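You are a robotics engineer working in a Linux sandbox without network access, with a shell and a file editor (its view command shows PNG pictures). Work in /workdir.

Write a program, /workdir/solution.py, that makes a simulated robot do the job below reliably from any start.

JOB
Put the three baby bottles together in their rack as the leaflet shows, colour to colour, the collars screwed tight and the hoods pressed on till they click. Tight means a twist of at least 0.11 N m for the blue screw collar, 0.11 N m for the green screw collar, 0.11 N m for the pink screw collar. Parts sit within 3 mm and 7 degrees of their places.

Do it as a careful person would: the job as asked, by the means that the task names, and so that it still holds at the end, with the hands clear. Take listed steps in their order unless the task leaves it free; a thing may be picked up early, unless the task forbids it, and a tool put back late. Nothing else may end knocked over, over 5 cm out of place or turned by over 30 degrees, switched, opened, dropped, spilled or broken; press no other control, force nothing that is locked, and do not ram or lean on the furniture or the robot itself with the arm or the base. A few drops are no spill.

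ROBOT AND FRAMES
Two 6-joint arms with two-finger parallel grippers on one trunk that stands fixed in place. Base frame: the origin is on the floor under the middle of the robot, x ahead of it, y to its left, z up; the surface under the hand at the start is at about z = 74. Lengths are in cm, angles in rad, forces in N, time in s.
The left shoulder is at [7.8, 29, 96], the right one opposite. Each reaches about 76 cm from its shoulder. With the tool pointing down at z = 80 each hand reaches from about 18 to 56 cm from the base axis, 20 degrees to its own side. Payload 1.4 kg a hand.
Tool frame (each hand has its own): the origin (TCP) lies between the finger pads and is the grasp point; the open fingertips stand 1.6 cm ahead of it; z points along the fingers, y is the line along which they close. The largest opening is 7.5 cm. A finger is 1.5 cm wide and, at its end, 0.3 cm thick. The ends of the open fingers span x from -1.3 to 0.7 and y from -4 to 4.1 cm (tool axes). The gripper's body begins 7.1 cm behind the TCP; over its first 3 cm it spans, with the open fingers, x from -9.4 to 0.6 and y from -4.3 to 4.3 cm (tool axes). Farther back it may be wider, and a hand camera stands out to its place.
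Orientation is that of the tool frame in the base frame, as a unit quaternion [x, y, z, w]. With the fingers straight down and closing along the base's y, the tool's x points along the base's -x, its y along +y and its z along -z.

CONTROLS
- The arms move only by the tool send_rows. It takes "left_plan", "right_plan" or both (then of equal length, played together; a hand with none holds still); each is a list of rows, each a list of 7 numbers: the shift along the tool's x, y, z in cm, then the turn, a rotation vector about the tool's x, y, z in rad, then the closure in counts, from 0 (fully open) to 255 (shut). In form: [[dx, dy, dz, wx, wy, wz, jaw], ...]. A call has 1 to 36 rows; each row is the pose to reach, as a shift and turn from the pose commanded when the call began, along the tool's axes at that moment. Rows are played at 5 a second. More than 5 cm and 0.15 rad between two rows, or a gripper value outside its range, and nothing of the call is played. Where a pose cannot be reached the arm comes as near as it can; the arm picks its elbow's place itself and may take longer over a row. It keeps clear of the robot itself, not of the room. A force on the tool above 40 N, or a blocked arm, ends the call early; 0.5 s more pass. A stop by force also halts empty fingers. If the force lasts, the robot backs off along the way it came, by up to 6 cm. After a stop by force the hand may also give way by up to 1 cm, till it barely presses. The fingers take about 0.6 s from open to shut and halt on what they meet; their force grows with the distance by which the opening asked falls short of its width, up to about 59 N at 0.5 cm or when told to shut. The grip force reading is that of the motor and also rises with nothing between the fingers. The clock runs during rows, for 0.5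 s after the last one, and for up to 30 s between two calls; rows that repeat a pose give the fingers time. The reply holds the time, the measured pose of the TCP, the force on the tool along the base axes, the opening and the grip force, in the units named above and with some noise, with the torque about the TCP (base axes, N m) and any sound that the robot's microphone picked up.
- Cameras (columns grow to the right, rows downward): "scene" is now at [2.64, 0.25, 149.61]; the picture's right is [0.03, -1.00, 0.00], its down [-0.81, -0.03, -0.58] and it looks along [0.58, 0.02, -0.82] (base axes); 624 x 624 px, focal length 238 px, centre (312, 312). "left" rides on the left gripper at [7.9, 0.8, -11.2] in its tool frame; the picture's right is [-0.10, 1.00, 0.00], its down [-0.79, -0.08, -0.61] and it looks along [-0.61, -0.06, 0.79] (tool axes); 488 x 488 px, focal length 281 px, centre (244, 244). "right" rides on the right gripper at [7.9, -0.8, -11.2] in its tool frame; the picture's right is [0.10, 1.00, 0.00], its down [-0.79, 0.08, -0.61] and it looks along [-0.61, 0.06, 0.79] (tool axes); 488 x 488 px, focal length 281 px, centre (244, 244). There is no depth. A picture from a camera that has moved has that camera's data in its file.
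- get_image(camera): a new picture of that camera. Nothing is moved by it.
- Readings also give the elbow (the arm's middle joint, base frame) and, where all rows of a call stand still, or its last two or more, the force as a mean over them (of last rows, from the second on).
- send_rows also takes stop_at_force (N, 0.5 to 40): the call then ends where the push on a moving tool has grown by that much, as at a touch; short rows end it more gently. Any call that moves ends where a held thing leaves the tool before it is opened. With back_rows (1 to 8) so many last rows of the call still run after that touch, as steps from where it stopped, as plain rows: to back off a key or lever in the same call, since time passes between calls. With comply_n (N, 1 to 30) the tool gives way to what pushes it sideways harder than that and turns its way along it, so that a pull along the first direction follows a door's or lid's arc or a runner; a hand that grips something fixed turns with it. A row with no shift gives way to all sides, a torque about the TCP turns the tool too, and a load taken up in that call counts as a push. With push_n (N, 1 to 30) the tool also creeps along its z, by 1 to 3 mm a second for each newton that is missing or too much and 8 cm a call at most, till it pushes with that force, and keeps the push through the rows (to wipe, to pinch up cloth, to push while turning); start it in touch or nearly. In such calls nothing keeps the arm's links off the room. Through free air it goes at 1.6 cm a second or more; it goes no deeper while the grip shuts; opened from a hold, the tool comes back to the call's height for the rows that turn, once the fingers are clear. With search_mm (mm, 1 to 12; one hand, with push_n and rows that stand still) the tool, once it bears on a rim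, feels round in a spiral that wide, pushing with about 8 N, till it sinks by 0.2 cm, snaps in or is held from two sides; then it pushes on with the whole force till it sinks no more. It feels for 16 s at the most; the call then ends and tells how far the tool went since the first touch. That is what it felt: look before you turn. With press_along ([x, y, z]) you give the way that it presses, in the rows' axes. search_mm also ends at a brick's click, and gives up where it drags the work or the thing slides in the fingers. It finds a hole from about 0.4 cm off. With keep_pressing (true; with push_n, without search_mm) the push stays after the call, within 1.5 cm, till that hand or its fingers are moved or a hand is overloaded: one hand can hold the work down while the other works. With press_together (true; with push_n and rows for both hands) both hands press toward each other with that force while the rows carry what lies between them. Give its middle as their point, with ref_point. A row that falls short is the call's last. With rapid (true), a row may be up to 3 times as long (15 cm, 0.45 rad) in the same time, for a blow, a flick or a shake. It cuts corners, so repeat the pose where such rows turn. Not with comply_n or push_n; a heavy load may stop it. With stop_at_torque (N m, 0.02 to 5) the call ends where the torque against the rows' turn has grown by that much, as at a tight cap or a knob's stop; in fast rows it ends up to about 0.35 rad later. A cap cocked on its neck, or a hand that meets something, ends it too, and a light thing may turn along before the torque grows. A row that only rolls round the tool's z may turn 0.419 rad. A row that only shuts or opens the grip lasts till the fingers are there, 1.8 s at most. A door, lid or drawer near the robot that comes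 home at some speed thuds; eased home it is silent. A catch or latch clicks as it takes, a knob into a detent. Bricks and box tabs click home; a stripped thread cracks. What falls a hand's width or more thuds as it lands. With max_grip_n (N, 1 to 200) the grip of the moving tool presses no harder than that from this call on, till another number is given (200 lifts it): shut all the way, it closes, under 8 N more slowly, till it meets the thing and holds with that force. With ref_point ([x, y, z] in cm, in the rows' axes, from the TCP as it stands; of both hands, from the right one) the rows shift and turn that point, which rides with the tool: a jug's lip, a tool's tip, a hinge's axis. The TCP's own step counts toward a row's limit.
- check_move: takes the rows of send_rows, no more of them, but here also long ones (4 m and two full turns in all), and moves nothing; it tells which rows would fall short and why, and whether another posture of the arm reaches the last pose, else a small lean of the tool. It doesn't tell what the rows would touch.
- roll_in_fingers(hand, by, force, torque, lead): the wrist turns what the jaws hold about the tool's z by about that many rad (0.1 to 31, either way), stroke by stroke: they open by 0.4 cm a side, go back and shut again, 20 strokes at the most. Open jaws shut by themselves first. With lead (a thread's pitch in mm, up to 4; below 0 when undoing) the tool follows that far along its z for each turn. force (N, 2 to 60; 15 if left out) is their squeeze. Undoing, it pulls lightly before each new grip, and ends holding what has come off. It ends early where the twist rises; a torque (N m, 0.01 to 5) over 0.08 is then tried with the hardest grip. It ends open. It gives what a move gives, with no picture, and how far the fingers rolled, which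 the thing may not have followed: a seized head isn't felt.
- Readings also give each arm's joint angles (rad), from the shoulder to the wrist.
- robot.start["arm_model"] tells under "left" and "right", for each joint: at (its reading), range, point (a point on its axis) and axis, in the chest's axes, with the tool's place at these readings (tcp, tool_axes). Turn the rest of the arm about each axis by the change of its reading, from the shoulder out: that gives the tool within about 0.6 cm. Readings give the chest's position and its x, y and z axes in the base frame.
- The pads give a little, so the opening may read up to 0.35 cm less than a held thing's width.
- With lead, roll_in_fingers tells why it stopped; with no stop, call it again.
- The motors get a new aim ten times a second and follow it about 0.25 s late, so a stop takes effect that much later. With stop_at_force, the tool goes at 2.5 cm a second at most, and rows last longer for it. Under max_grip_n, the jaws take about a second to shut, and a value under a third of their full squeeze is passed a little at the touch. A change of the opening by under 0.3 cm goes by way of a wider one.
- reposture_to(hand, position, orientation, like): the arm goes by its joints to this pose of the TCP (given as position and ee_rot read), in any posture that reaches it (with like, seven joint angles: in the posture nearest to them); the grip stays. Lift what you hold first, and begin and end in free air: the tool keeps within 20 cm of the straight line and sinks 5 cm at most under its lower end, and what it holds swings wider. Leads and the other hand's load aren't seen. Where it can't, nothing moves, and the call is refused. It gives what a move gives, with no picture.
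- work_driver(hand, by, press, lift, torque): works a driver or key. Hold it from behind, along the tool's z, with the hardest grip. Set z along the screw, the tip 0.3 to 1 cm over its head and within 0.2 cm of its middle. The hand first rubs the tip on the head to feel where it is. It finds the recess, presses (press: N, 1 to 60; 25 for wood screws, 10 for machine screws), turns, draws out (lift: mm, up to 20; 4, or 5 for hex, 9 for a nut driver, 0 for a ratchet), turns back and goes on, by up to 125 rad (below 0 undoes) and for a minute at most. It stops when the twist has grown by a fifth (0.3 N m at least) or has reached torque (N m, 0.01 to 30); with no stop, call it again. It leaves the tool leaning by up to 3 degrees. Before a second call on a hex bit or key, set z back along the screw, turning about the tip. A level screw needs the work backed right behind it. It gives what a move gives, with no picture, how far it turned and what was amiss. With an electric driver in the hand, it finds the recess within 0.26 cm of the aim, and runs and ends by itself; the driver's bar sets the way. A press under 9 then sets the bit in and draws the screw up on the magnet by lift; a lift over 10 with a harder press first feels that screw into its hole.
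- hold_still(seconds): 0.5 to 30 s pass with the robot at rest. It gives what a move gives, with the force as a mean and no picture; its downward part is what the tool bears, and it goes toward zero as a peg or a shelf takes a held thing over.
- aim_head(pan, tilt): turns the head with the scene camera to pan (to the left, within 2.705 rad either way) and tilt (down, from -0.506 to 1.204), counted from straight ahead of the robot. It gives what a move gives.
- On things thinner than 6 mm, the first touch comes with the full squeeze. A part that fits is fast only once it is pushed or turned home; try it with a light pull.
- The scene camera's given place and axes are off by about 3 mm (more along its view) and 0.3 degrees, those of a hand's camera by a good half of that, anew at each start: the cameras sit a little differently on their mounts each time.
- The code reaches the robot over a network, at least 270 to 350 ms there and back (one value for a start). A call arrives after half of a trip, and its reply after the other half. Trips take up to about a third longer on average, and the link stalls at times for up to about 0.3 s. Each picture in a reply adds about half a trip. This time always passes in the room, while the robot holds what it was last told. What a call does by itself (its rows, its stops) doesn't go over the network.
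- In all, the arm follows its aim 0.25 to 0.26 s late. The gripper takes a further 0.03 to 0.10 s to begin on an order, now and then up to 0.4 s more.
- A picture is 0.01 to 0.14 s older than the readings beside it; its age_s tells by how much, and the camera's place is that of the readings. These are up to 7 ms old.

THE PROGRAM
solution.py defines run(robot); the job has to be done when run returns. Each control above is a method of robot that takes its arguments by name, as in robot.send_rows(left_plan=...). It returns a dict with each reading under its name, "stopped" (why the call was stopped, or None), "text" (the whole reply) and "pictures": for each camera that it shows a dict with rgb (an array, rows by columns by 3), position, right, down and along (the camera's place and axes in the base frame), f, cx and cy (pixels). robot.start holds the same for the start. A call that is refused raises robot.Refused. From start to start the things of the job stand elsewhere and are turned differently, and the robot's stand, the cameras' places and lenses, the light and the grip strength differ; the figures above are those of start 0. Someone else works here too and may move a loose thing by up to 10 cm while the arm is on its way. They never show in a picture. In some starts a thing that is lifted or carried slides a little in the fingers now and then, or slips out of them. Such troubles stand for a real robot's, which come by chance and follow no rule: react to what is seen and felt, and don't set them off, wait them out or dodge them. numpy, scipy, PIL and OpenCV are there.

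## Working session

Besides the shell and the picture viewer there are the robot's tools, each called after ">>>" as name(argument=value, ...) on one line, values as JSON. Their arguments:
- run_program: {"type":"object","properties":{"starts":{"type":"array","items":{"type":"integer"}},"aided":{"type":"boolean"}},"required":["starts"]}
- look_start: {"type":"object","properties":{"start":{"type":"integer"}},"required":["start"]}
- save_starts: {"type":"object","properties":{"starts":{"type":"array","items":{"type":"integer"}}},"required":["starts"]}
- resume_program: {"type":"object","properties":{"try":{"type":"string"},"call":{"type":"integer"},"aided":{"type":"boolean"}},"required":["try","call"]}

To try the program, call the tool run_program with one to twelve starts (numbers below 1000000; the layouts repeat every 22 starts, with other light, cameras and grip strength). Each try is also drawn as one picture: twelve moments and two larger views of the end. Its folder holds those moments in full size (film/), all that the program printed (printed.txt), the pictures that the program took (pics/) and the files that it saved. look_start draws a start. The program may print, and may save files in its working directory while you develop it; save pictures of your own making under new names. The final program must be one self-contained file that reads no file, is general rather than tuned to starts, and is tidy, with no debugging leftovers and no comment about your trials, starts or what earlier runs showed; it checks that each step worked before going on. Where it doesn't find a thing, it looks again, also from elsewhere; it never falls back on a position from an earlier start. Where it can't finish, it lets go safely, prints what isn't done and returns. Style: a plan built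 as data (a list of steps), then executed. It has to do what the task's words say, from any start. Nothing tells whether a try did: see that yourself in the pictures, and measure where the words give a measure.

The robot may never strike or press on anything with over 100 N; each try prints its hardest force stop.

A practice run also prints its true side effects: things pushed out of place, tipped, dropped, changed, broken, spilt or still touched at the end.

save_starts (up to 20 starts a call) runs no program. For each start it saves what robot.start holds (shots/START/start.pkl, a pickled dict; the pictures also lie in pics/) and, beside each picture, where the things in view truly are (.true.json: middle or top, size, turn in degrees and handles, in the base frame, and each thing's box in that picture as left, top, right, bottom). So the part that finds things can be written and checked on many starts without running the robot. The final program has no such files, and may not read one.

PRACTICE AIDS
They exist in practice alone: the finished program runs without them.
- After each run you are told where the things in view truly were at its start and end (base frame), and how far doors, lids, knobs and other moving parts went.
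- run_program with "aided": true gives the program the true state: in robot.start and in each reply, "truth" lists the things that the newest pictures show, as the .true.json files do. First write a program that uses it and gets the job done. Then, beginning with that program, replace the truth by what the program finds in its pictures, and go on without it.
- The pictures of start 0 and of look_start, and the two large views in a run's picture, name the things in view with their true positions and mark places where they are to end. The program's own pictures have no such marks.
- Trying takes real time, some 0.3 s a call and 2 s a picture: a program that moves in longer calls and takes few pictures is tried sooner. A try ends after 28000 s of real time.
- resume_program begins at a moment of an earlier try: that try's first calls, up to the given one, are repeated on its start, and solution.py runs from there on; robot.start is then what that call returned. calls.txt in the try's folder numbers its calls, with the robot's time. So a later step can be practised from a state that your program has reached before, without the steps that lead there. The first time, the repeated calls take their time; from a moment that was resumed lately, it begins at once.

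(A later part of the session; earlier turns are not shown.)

>>> run_program(starts=[110,111,114,119,120,126], aided=true)

```text
start 110: the program ran to its end; ended at 2650 s after 1278 calls; force stops 2, the hardest at 40 N; side effects: none; picture: runs/054_start110/film.png
truly, at the start (base frame, cm): blue baby bottle middle [49.2, 46.8, 78.9], turned -101.0 degrees; vent tube middle [47.9, 34.0, 76.1], turned 148.0 degrees; vent insert middle [42.9, 20.3, 75.7], turned 146.0 degrees; bottle teat middle [45.8, -20.5, 77.1], turned -33.0 degrees; green baby bottle middle [76.5, 29.5, 78.9], turned -33.0 degrees; vent tube middle [36.0, 36.6, 76.0], turned 159.0 degrees; vent insert middle [35.5, 19.9, 75.7], turned 39.0 degrees; bottle teat middle [36.2, -40.1, 77.1], turned 78.0 degrees; pink baby bottle middle [37.7, -3.5, 78.9], turned -147.0 degrees; vent tube middle [33.4, 42.5, 75.3], turned 111.0 degrees; vent insert middle [53.8, 26.1, 75.7], turned 56.0 degrees; bottle teat middle [62.0, -7.3, 76.3], turned 125.0 degrees; blue screw collar middle [45.6, -51.4, 75.3], turned 6.0 degrees; blue teat hood middle [45.3, -41.1, 77.2], turned -123.0 degrees; green screw collar middle [46.6, -31.8, 76.1], turned 138.0 degrees; green teat hood middle [62.2, -35.2, 77.2], turned -79.0 degrees
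truly, at the end (base frame, cm): blue baby bottle middle [64.8, 10.1, 76.5], turned -139.0 degrees; vent tube middle [66.2, 8.5, 75.8], turned 71.0 degrees; green baby bottle middle [51.4, -2.1, 79.7], turned 170.0 degrees; vent tube middle [51.4, -11.3, 81.3], turned -159.0 degrees; vent insert middle [41.4, 7.2, 74.9], turned 157.0 degrees; pink baby bottle middle [51.4, -11.3, 79.7], turned -4.0 degrees; vent tube middle [51.4, -2.1, 81.3], turned -100.0 degrees; bottle teat middle [62.0, -7.3, 76.3], turned 125.0 degrees; blue screw collar middle [45.6, -51.4, 75.3], turned 6.0 degrees; blue teat hood middle [45.3, -41.1, 77.2], turned -123.0 degrees; green screw collar middle [51.4, -2.1, 84.8], turned 26.0 degrees; green teat hood middle [49.9, -2.5, 88.2], turned -50.0 degrees; pink screw collar middle [51.4, -11.3, 84.8], turned -164.0 degrees; pink teat hood middle [51.4, -11.3, 87.8], turned -39.0 degrees; bottle board middle [46.8, 27.3, 76.4], turned -89.0 degrees
seat tube (blue): the arm was stopped: the held thing left the tool
seat tube (blue): the tube cannot be made out in the fingers
seat tube (green): the tube is not where it was
seat tube (blue): no tube was found for the blue bottle
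seat tube (blue): no tube was found for the blue bottle
seat tube (blue): no tube was found for the blue bottle
seat tube (blue): no tube was found for the blue bottle
seat insert (pink): the arm was stopped: the held thing left the tool
seat hood (green): the arm was stopped: the held thing left the tool
seat hood (green): no hood was found for the green bottle
seat hood (green): no hood was found for the green bottle
seat hood (green): no hood was found for the green bottle
seat hood (green): no hood was found for the green bottle
seat hood (green): no hood was found for the green bottle
not done: seat tube (blue)
not done: seat insert (blue)
not done: seat teat (blue)
not done: seat collar (blue)
not done: screw collar (blue)
not done: seat hood (blue)
not done: seat hood (green)
not done: press hood (blue)
not done: press hood (green)

start 111: the program ran to its end; ended at 2334 s after 1128 calls; force stops 0; side effects: bb teat0 on the floor; picture: runs/054_start111/film.png
truly, at the start (base frame, cm): blue baby bottle middle [35.0, 38.1, 78.9], turned -171.0 degrees; vent tube middle [64.2, 31.0, 75.3], turned 21.0 degrees; vent insert middle [62.9, 18.3, 75.7], turned -136.0 degrees; bottle teat middle [32.9, -11.6, 76.3], turned 18.0 degrees; green baby bottle middle [50.1, 22.6, 79.7], turned 150.0 degrees; vent tube middle [38.0, -4.5, 75.3], turned 52.0 degrees; vent insert middle [59.7, 0.2, 74.9], turned 106.0 degrees; bottle teat middle [73.2, -36.3, 76.3], turned 74.0 degrees; pink baby bottle middle [37.7, 6.6, 79.7], turned 5.0 degrees; vent tube middle [45.9, 31.3, 75.7], turned 135.0 degrees; vent insert middle [61.3, -14.9, 74.9], turned 49.0 degrees; bottle teat middle [33.9, -21.6, 76.3], turned 132.0 degrees; blue screw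 collar middle [52.7, -34.5, 76.1], turned 53.0 degrees; blue teat hood middle [41.2, -50.3, 77.2], turned -79.0 degrees; green screw collar middle [41.4, -19.5, 75.3], turned -5.0 degrees; green teat hood middle [61.5, -52.0, 77.2], turned 135.0 degrees
truly, at the end (base frame, cm): blue baby bottle middle [47.9, 4.0, 76.7], turned -74.0 degrees; vent tube middle [51.3, -21.3, 81.3], turned 176.0 degrees; vent insert middle [35.2, -7.2, 74.9], turned 2.0 degrees; green baby bottle middle [51.2, -12.1, 79.7], turned -119.0 degrees; vent tube middle [51.2, -12.1, 81.3], turned -147.0 degrees; pink baby bottle middle [51.3, -21.3, 79.7], turned 105.0 degrees; vent tube middle [46.3, 3.6, 76.4], turned 102.0 degrees; blue screw collar middle [52.7, -34.5, 76.1], turned 53.0 degrees; blue teat hood middle [41.2, -50.3, 77.2], turned -80.0 degrees; green screw collar middle [51.2, -12.1, 84.8], turned 95.0 degrees; green teat hood middle [51.7, -10.9, 88.0], turned 176.0 degrees; pink screw collar middle [51.3, -21.3, 84.8], turned -17.0 degrees; pink teat hood middle [51.3, -21.3, 87.8], turned -82.0 degrees
seat teat (blue): the arm was stopped: the held thing left the tool
seat teat (blue): the arm was stopped: the held thing left the tool
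seat teat (blue): no teat was found for the blue bottle
seat teat (blue): no teat was found for the blue bottle
seat teat (blue): no teat was found for the blue bottle
seat teat (blue): no teat was found for the blue bottle
seat hood (green): the arm was stopped: the held thing left the tool
seat hood (green): no hood was found for the green bottle
seat hood (green): no hood was found for the green bottle
seat hood (green): no hood was found for the green bottle
seat hood (green): no hood was found for the green bottle
seat hood (green): no hood was found for the green bottle
not done: seat teat (blue)
not done: seat collar (blue)
not done: screw collar (blue)
not done: seat hood (blue)
not done: seat hood (green)
not done: press hood (blue)
not done: press hood (green)

start 114: the program ran to its end; ended at 2382 s after 1153 calls; force stops 0; side effects: bb hood green on the floor; picture: runs/054_start114/film.png
truly, at the start (base frame, cm): blue baby bottle middle [37.3, 41.9, 79.7], turned 110.0 degrees; vent tube middle [34.4, 18.0, 75.7], turned -152.0 degrees; vent insert middle [50.2, 54.9, 74.9], turned 37.0 degrees; bottle teat middle [29.3, -11.3, 76.7], turned 102.0 degrees; green baby bottle middle [29.1, 40.4, 79.7], turned -159.0 degrees; vent tube middle [30.1, 25.6, 75.7], turned -100.0 degrees; vent insert middle [38.0, 50.3, 74.9], turned -17.0 degrees; bottle teat middle [54.1, -15.8, 77.1], turned 160.0 degrees; pink baby bottle middle [66.2, 42.9, 78.9], turned -110.0 degrees; vent tube middle [43.4, 28.6, 76.1], turned -45.0 degrees; vent insert middle [28.7, 8.4, 74.9], turned 114.0 degrees; bottle teat middle [56.3, 5.3, 76.3], turned -23.0 degrees; blue screw collar middle [61.9, -47.4, 75.3], turned -83.0 degrees; blue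 teat hood middle [52.5, -24.4, 77.2], turned -3.0 degrees; green screw collar middle [35.8, -26.3, 76.1], turned 94.0 degrees; green teat hood middle [39.9, -33.6, 77.2], turned 105.0 degrees
truly, at the end (base frame, cm): blue baby bottle middle [46.2, 12.0, 79.7], turned -173.0 degrees; vent tube middle [46.2, 12.1, 81.3], turned 126.0 degrees; green baby bottle middle [46.3, 2.9, 79.7], turned -74.0 degrees; bottle teat middle [46.3, -6.5, 87.1], turned 177.0 degrees; pink baby bottle middle [46.3, -6.4, 79.7], turned -179.0 degrees; vent tube middle [46.3, -6.4, 81.3], turned 172.0 degrees; bottle teat middle [46.3, 2.8, 87.1], turned 151.0 degrees; blue screw collar middle [46.2, 12.0, 84.8], turned 124.0 degrees; blue teat hood middle [46.2, 12.0, 87.8], turned 33.0 degrees; green screw collar middle [46.3, 2.9, 84.8], turned -89.0 degrees; pink screw collar middle [33.4, -3.4, 75.3], turned -178.0 degrees; pink teat hood middle [47.6, -31.6, 77.2], turned 104.0 degrees; bottle board middle [43.4, 33.3, 76.4], turned -90.0 degrees; teat board middle [41.9, -26.1, 74.4], turned -92.0 degrees
seat bottle (pink): the arm was stopped: the held thing left the tool
seat insert (pink): the insert is not where it was
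seat teat (pink): the arm was stopped: the held thing left the tool
seat teat (pink): no teat was found for the pink bottle
seat teat (pink): no teat was found for the pink bottle
seat teat (pink): no teat was found for the pink bottle
seat teat (pink): no teat was found for the pink bottle
seat teat (pink): no teat was found for the pink bottle
seat hood (green): the arm was stopped: the held thing left the tool
seat hood (green): no hood was found for the green bottle
seat hood (green): no hood was found for the green bottle
seat hood (green): no hood was found for the green bottle
seat hood (green): no hood was found for the green bottle
seat hood (green): no hood was found for the green bottle
not done: seat teat (pink)
not done: seat collar (pink)
not done: screw collar (pink)
not done: seat hood (pink)
not done: seat hood (green)
not done: press hood (green)
not done: press hood (pink)

start 119: the program ran to its end; ended at 1874 s after 933 calls; force stops 0; side effects: none; picture: runs/054_start119/film.png
truly, at the start (base frame, cm): blue baby bottle middle [77.1, 18.5, 78.9], turned -32.0 degrees; vent tube middle [36.9, -15.5, 75.3], turned -131.0 degrees; vent insert middle [38.5, 1.1, 75.7], turned 158.0 degrees; bottle teat middle [60.5, -26.1, 76.3], turned 10.0 degrees; green baby bottle middle [58.3, 2.2, 79.7], turned 3.0 degrees; vent tube middle [60.7, -13.5, 75.3], turned -21.0 degrees; vent insert middle [52.0, 2.2, 75.7], turned -74.0 degrees; pink baby bottle middle [34.5, -5.7, 78.9], turned -159.0 degrees; vent tube middle [44.7, 27.2, 75.6], turned 134.0 degrees; vent insert middle [66.7, 31.7, 74.9], turned 60.0 degrees; bottle teat middle [42.4, -38.0, 77.1], turned -54.0 degrees; blue screw collar middle [40.6, -65.2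, 75.3], turned 28.0 degrees; blue teat hood middle [41.3, -53.4, 77.2], turned 176.0 degrees; green screw collar middle [32.5, -23.5, 75.3], turned 13.0 degrees; pink screw collar middle [33.3, -32.0, 75.3], turned -53.0 degrees; pink teat hood middle [41.3, -27.5, 76.4], turned -174.0 degrees
truly, at the end (base frame, cm): blue baby bottle middle [46.7, -1.4, 76.9], turned 120.0 degrees; vent tube middle [51.2, -17.3, 81.3], turned -135.0 degrees; bottle teat middle [51.2, -17.3, 87.1], turned -42.0 degrees; green baby bottle middle [51.2, -17.2, 79.7], turned 128.0 degrees; vent tube middle [50.9, -26.4, 81.3], turned -24.0 degrees; bottle teat middle [50.9, -8.0, 77.1], turned -162.0 degrees; pink baby bottle middle [51.0, -26.4, 79.7], turned -46.0 degrees; vent tube middle [33.6, -4.7, 75.3], turned 24.0 degrees; vent insert middle [43.7, -13.3, 74.9], turned -131.0 degrees; bottle teat middle [50.9, -26.4, 87.1], turned -148.0 degrees; blue screw collar middle [40.6, -65.2, 75.3], turned 28.0 degrees; blue teat hood middle [41.3, -53.4, 77.2], turned 176.0 degrees; green screw collar middle [51.2, -17.2, 84.8], turned 148.0 degrees; green teat hood middle [51.2, -17.2, 87.8], turned -104.0 degrees; pink screw collar middle [51.0, -26.4, 84.8], turned 101.0 degrees; pink teat hood middle [51.0, -26.4, 87.8], turned -113.0 degrees
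seat teat (blue): the arm was stopped: the held thing left the tool
seat teat (blue): the arm was stopped: the held thing left the tool
seat teat (pink): the arm was stopped: the held thing left the tool
seat teat (blue): the teat is not where it was
seat teat (blue): no teat was found for the blue bottle
seat teat (blue): no teat was found for the blue bottle
seat teat (blue): no teat was found for the blue bottle
not done: seat teat (blue)
not done: seat collar (blue)
not done: screw collar (blue)
not done: seat hood (blue)
not done: press hood (blue)

start 120: the program ran to its end; ended at 1535 s after 806 calls; force stops 0; side effects: none; picture: runs/054_start120/film.png
truly, at the start (base frame, cm): blue baby bottle middle [56.3, 46.8, 78.9], turned -44.0 degrees; vent tube middle [55.5, 28.6, 75.7], turned -68.0 degrees; vent insert middle [43.1, 23.4, 75.7], turned 99.0 degrees; bottle teat middle [25.4, -12.9, 76.3], turned 53.0 degrees; green baby bottle middle [49.8, 19.9, 79.7], turned 13.0 degrees; vent tube middle [26.2, 21.3, 76.0], turned -65.0 degrees; vent insert middle [62.9, 30.7, 74.9], turned -14.0 degrees; bottle teat middle [28.0, -33.0, 77.1], turned -121.0 degrees; pink baby bottle middle [28.6, 31.5, 79.7], turned -105.0 degrees; vent tube middle [28.0, 10.5, 75.3], turned 171.0 degrees; vent insert middle [29.3, 3.2, 74.9], turned 11.0 degrees; bottle teat middle [60.8, -31.7, 76.3], turned -71.0 degrees; blue screw collar middle [55.6, -50.2, 75.3], turned -72.0 degrees; blue teat hood middle [49.0, -34.4, 77.2], turned -2.0 degrees; green screw collar middle [30.7, -5.0, 75.3], turned 155.0 degrees; green teat hood middle [48.0, -25.1, 77.2], turned -7.0 degrees
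truly, at the end (base frame, cm): blue baby bottle middle [41.1, 7.1, 79.7], turned 48.0 degrees; bottle teat middle [41.1, 7.1, 87.1], turned -126.0 degrees; green baby bottle middle [41.1, -2.2, 79.7], turned 73.0 degrees; vent tube middle [41.1, -11.4, 81.3], turned -128.0 degrees; pink baby bottle middle [41.1, -11.4, 79.7], turned 18.0 degrees; bottle teat middle [41.2, -2.3, 87.1], turned 102.0 degrees; blue screw collar middle [41.1, 7.1, 84.8], turned 150.0 degrees; blue teat hood middle [41.1, 7.1, 87.8], turned 47.0 degrees; green screw collar middle [41.1, -2.2, 84.8], turned -72.0 degrees; green teat hood middle [41.1, -2.2, 87.8], turned 23.0 degrees; pink screw collar middle [41.1, -11.4, 84.8], turned 110.0 degrees; pink teat hood middle [41.1, -11.4, 87.8], turned 117.0 degrees; bottle board middle [38.4, 28.3, 76.4], turned -90.0 degrees; teat board middle [38.4, -32.7, 74.4], turned -90.0 degrees
seat insert (pink): the arm was stopped: the held thing left the tool
seat insert (pink): the arm was stopped: the held thing left the tool
seat collar (blue): the arm was stopped: the held thing left the tool

start 126: the program ran to its end; ended at 2673 s after 1493 calls; force stops 0; side effects: bb valve2 on the floor; picture: runs/054_start126/film.png
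truly, at the start (base frame, cm): blue baby bottle middle [34.1, 36.5, 79.7], turned 8.0 degrees; vent tube middle [47.8, 47.4, 75.3], turned -92.0 degrees; vent insert middle [61.9, 53.6, 74.9], turned -2.0 degrees; bottle teat middle [65.7, -25.4, 76.3], turned -156.0 degrees; green baby bottle middle [56.6, 41.8, 79.7], turned 80.0 degrees; vent tube middle [30.1, 43.9, 75.6], turned 166.0 degrees; vent insert middle [24.3, 25.6, 74.9], turned 26.0 degrees; bottle teat middle [35.7, -37.1, 77.1], turned 82.0 degrees; pink baby bottle middle [36.2, 10.6, 78.9], turned 87.0 degrees; vent tube middle [52.2, 24.0, 76.1], turned -33.0 degrees; vent insert middle [29.8, 8.1, 74.9], turned 3.0 degrees; bottle teat middle [54.3, -47.5, 76.3], turned -131.0 degrees; blue screw collar middle [52.9, -16.6, 76.1], turned -161.0 degrees; blue teat hood middle [28.5, -42.1, 76.8], turned 15.0 degrees; green screw collar middle [32.5, -6.9, 75.3], turned -101.0 degrees; green teat hood middle [27.7, -33.8, 77.0], turned -162.0 degrees
truly, at the end (base frame, cm): blue baby bottle middle [46.5, 11.9, 79.7], turned 136.0 degrees; vent tube middle [46.7, 2.6, 81.3], turned 122.0 degrees; bottle teat middle [46.5, 11.8, 87.1], turned 29.0 degrees; green baby bottle middle [46.7, 2.6, 79.7], turned 30.0 degrees; vent tube middle [46.5, -6.4, 81.3], turned 38.0 degrees; bottle teat middle [49.3, 42.0, 77.1], turned -152.0 degrees; pink baby bottle middle [46.5, -6.5, 79.7], turned 159.0 degrees; bottle teat middle [46.7, 2.5, 87.1], turned -84.0 degrees; blue screw collar middle [46.5, 11.9, 84.8], turned -1.0 degrees; blue teat hood middle [46.5, 11.9, 87.8], turned 134.0 degrees; green screw collar middle [32.5, -6.9, 75.3], turned -101.0 degrees; green teat hood middle [27.7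, -33.8, 77.0], turned -162.0 degrees; pink screw collar middle [36.9, -25.4, 76.1], turned -116.0 degrees; pink teat hood middle [66.4, -38.5, 76.4], turned -7.0 degrees; bottle board middle [44.0, 32.9, 76.4], turned -91.0 degrees
seat bottle (pink): the arm was stopped: the held thing left the tool
seat insert (blue): the arm was stopped: the held thing left the tool
seat insert (pink): no insert was found for the pink bottle
seat insert (pink): no insert was found for the pink bottle
seat insert (pink): no insert was found for the pink bottle
seat insert (pink): no insert was found for the pink bottle
seat insert (pink): no insert was found for the pink bottle
seat insert (pink): no insert was found for the pink bottle
seat teat (green): the arm was stopped: the held thing left the tool
seat teat (green): the teat does not go into its seat
seat teat (green): the teat does not go into its seat
seat teat (green): the teat does not go into its seat
seat teat (green): the teat does not go into its seat
seat teat (green): the teat does not go into its seat
not done: seat insert (pink)
not done: seat teat (pink)
not done: seat teat (green)
not done: seat collar (green)
not done: seat collar (pink)
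not done: screw collar (green)
not done: screw collar (pink)
not done: seat hood (green)
not done: seat hood (pink)
not done: press hood (green)
not done: press hood (pink)
```

```bash
cd /workdir; for d in runs/054*; do echo "== $d $(grep ^END $d/log.txt)"; grep -E "^(FORCED|TROUBLE|CRASH|LET_GO|DRAW)" $d/log.txt | cut -c1-110 | uniq -c | head -16; done
```

```text
== runs/054_start110 END t=2650.0 cpu=602 MB 646
      1 FORCED DROP tube [49.35  8.3  91.09]
      1 TROUBLE seat tube blue the arm was stopped: the held thing left the tool
      1 TROUBLE seat tube blue the tube cannot be made out in the fingers
      1 TROUBLE seat tube green the tube is not where it was
      1 TROUBLE free_hands the left arm was stopped: stopped in row 4 (left hand): the force on the tool passed its li
      1 TROUBLE free_hands the left arm was stopped: stopped in row 3 (left hand): the force on the tool passed its li
      4 TROUBLE seat tube blue no tube was found for the blue bottle
      1 FORCED DROP insert [46.73  7.7  88.25]
      1 TROUBLE seat insert pink the arm was stopped: the held thing left the tool
      1 FORCED DROP green hood [50.79 -1.82 91.85]
      1 TROUBLE seat hood green the arm was stopped: the held thing left the tool
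      1 TROUBLE seat hood green no hood was found for the green bottle
      1 DRAW pink hood [ 75.25 -55.22  76.4 ]
      4 TROUBLE seat hood green no hood was found for the green bottle
== runs/054_start111 END t=2334.0 cpu=488 MB 632
      1 FORCED DROP teat [51.24 -3.05 89.64]
      1 TROUBLE seat teat blue the arm was stopped: the held thing left the tool
      1 FORCED DROP teat [51.18 -2.92 90.82]
      1 TROUBLE seat teat blue the arm was stopped: the held thing left the tool
      4 TROUBLE seat teat blue no teat was found for the blue bottle
      1 FORCED DROP green hood [ 51.03 -12.09  94.  ]
      1 TROUBLE seat hood green the arm was stopped: the held thing left the tool
      5 TROUBLE seat hood green no hood was found for the green bottle
== runs/054_start114 END t=2381.7 cpu=504 MB 621
      1 FORCED DROP pink bottle [66.02 43.26 79.81]
      1 TROUBLE seat bottle pink the arm was stopped: the held thing left the tool
      1 TROUBLE seat insert pink the insert is not where it was
      1 FORCED DROP teat [46.22 -6.81 89.36]
      1 TROUBLE seat teat pink the arm was stopped: the held thing left the tool
      5 TROUBLE seat teat pink no teat was found for the pink bottle
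      1 FORCED DROP green hood [ 45.38 -30.17  88.09]
      1 TROUBLE seat hood green the arm was stopped: the held thing left the tool
      5 TROUBLE seat hood green no hood was found for the green bottle
== runs/054_start119 END t=1873.7 cpu=259 MB 589
      1 FORCED DROP teat [50.46 -7.94 91.3 ]
      1 TROUBLE seat teat blue the arm was stopped: the held thing left the tool
      1 FORCED DROP teat [51.21 -7.69 89.95]
      1 TROUBLE seat teat blue the arm was stopped: the held thing left the tool
      1 FORCED DROP teat [ 56.14 -31.1   94.77]
      1 TROUBLE seat teat pink the arm was stopped: the held thing left the tool
      1 TROUBLE seat teat blue the teat is not where it was
      3 TROUBLE seat teat blue no teat was found for the blue bottle
== runs/054_start120 END t=1534.7 cpu=142 MB 431
      1 FORCED DROP insert [33.49  0.63 86.22]
      1 TROUBLE seat insert pink the arm was stopped: the held thing left the tool
      1 FORCED DROP insert [39.02 -0.52 92.36]
      1 TROUBLE seat insert pink the arm was stopped: the held thing left the tool
      1 FORCED DROP blue collar [48.16  1.12 94.18]
      1 TROUBLE seat collar blue the arm was stopped: the held thing left the tool
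== runs/054_start126 END t=2672.4 cpu=443 MB 573
      1 FORCED DROP pink bottle [40.13  6.44 93.13]
      1 TROUBLE seat bottle pink the arm was stopped: the held thing left the tool
      1 FORCED DROP insert [43.52 15.35 88.81]
      1 TROUBLE seat insert blue the arm was stopped: the held thing left the tool
      6 TROUBLE seat insert pink no insert was found for the pink bottle
      1 FORCED DROP teat [46.59  2.72 89.42]
      1 TROUBLE seat teat green the arm was stopped: the held thing left the tool
      5 TROUBLE seat teat green the teat does not go into its seat
```

```bash
cd /workdir && cp -r src src_v8 2>/dev/null; ls; wc -l src/*; ls runs | tail -8
```

```text
S.py
S_v1.py
__pycache__
ba.py
build.py
crop.py
data
dev.py
devhook.py
klib.py
mont.py
pics
replay.py
runs
shapes.json
shots
solution.py
src
src_v1
src_v2
src_v3
src_v4
src_v5
src_v6
src_v7
src_v8
start0
tmp
truthall.py
vis.py
   168 src/10_geometry.py
   206 src/20_shapes.py
   196 src/30_view.py
   136 src/40_fit.py
   184 src/45_find.py
   246 src/50_arm.py
   246 src/60_world.py
   234 src/70_planner.py
   518 src/80_job.py
    47 src/90_run.py
  2181 total
052_start94
053_start94
054_start110
054_start111
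054_start114
054_start119
054_start120
054_start126
```

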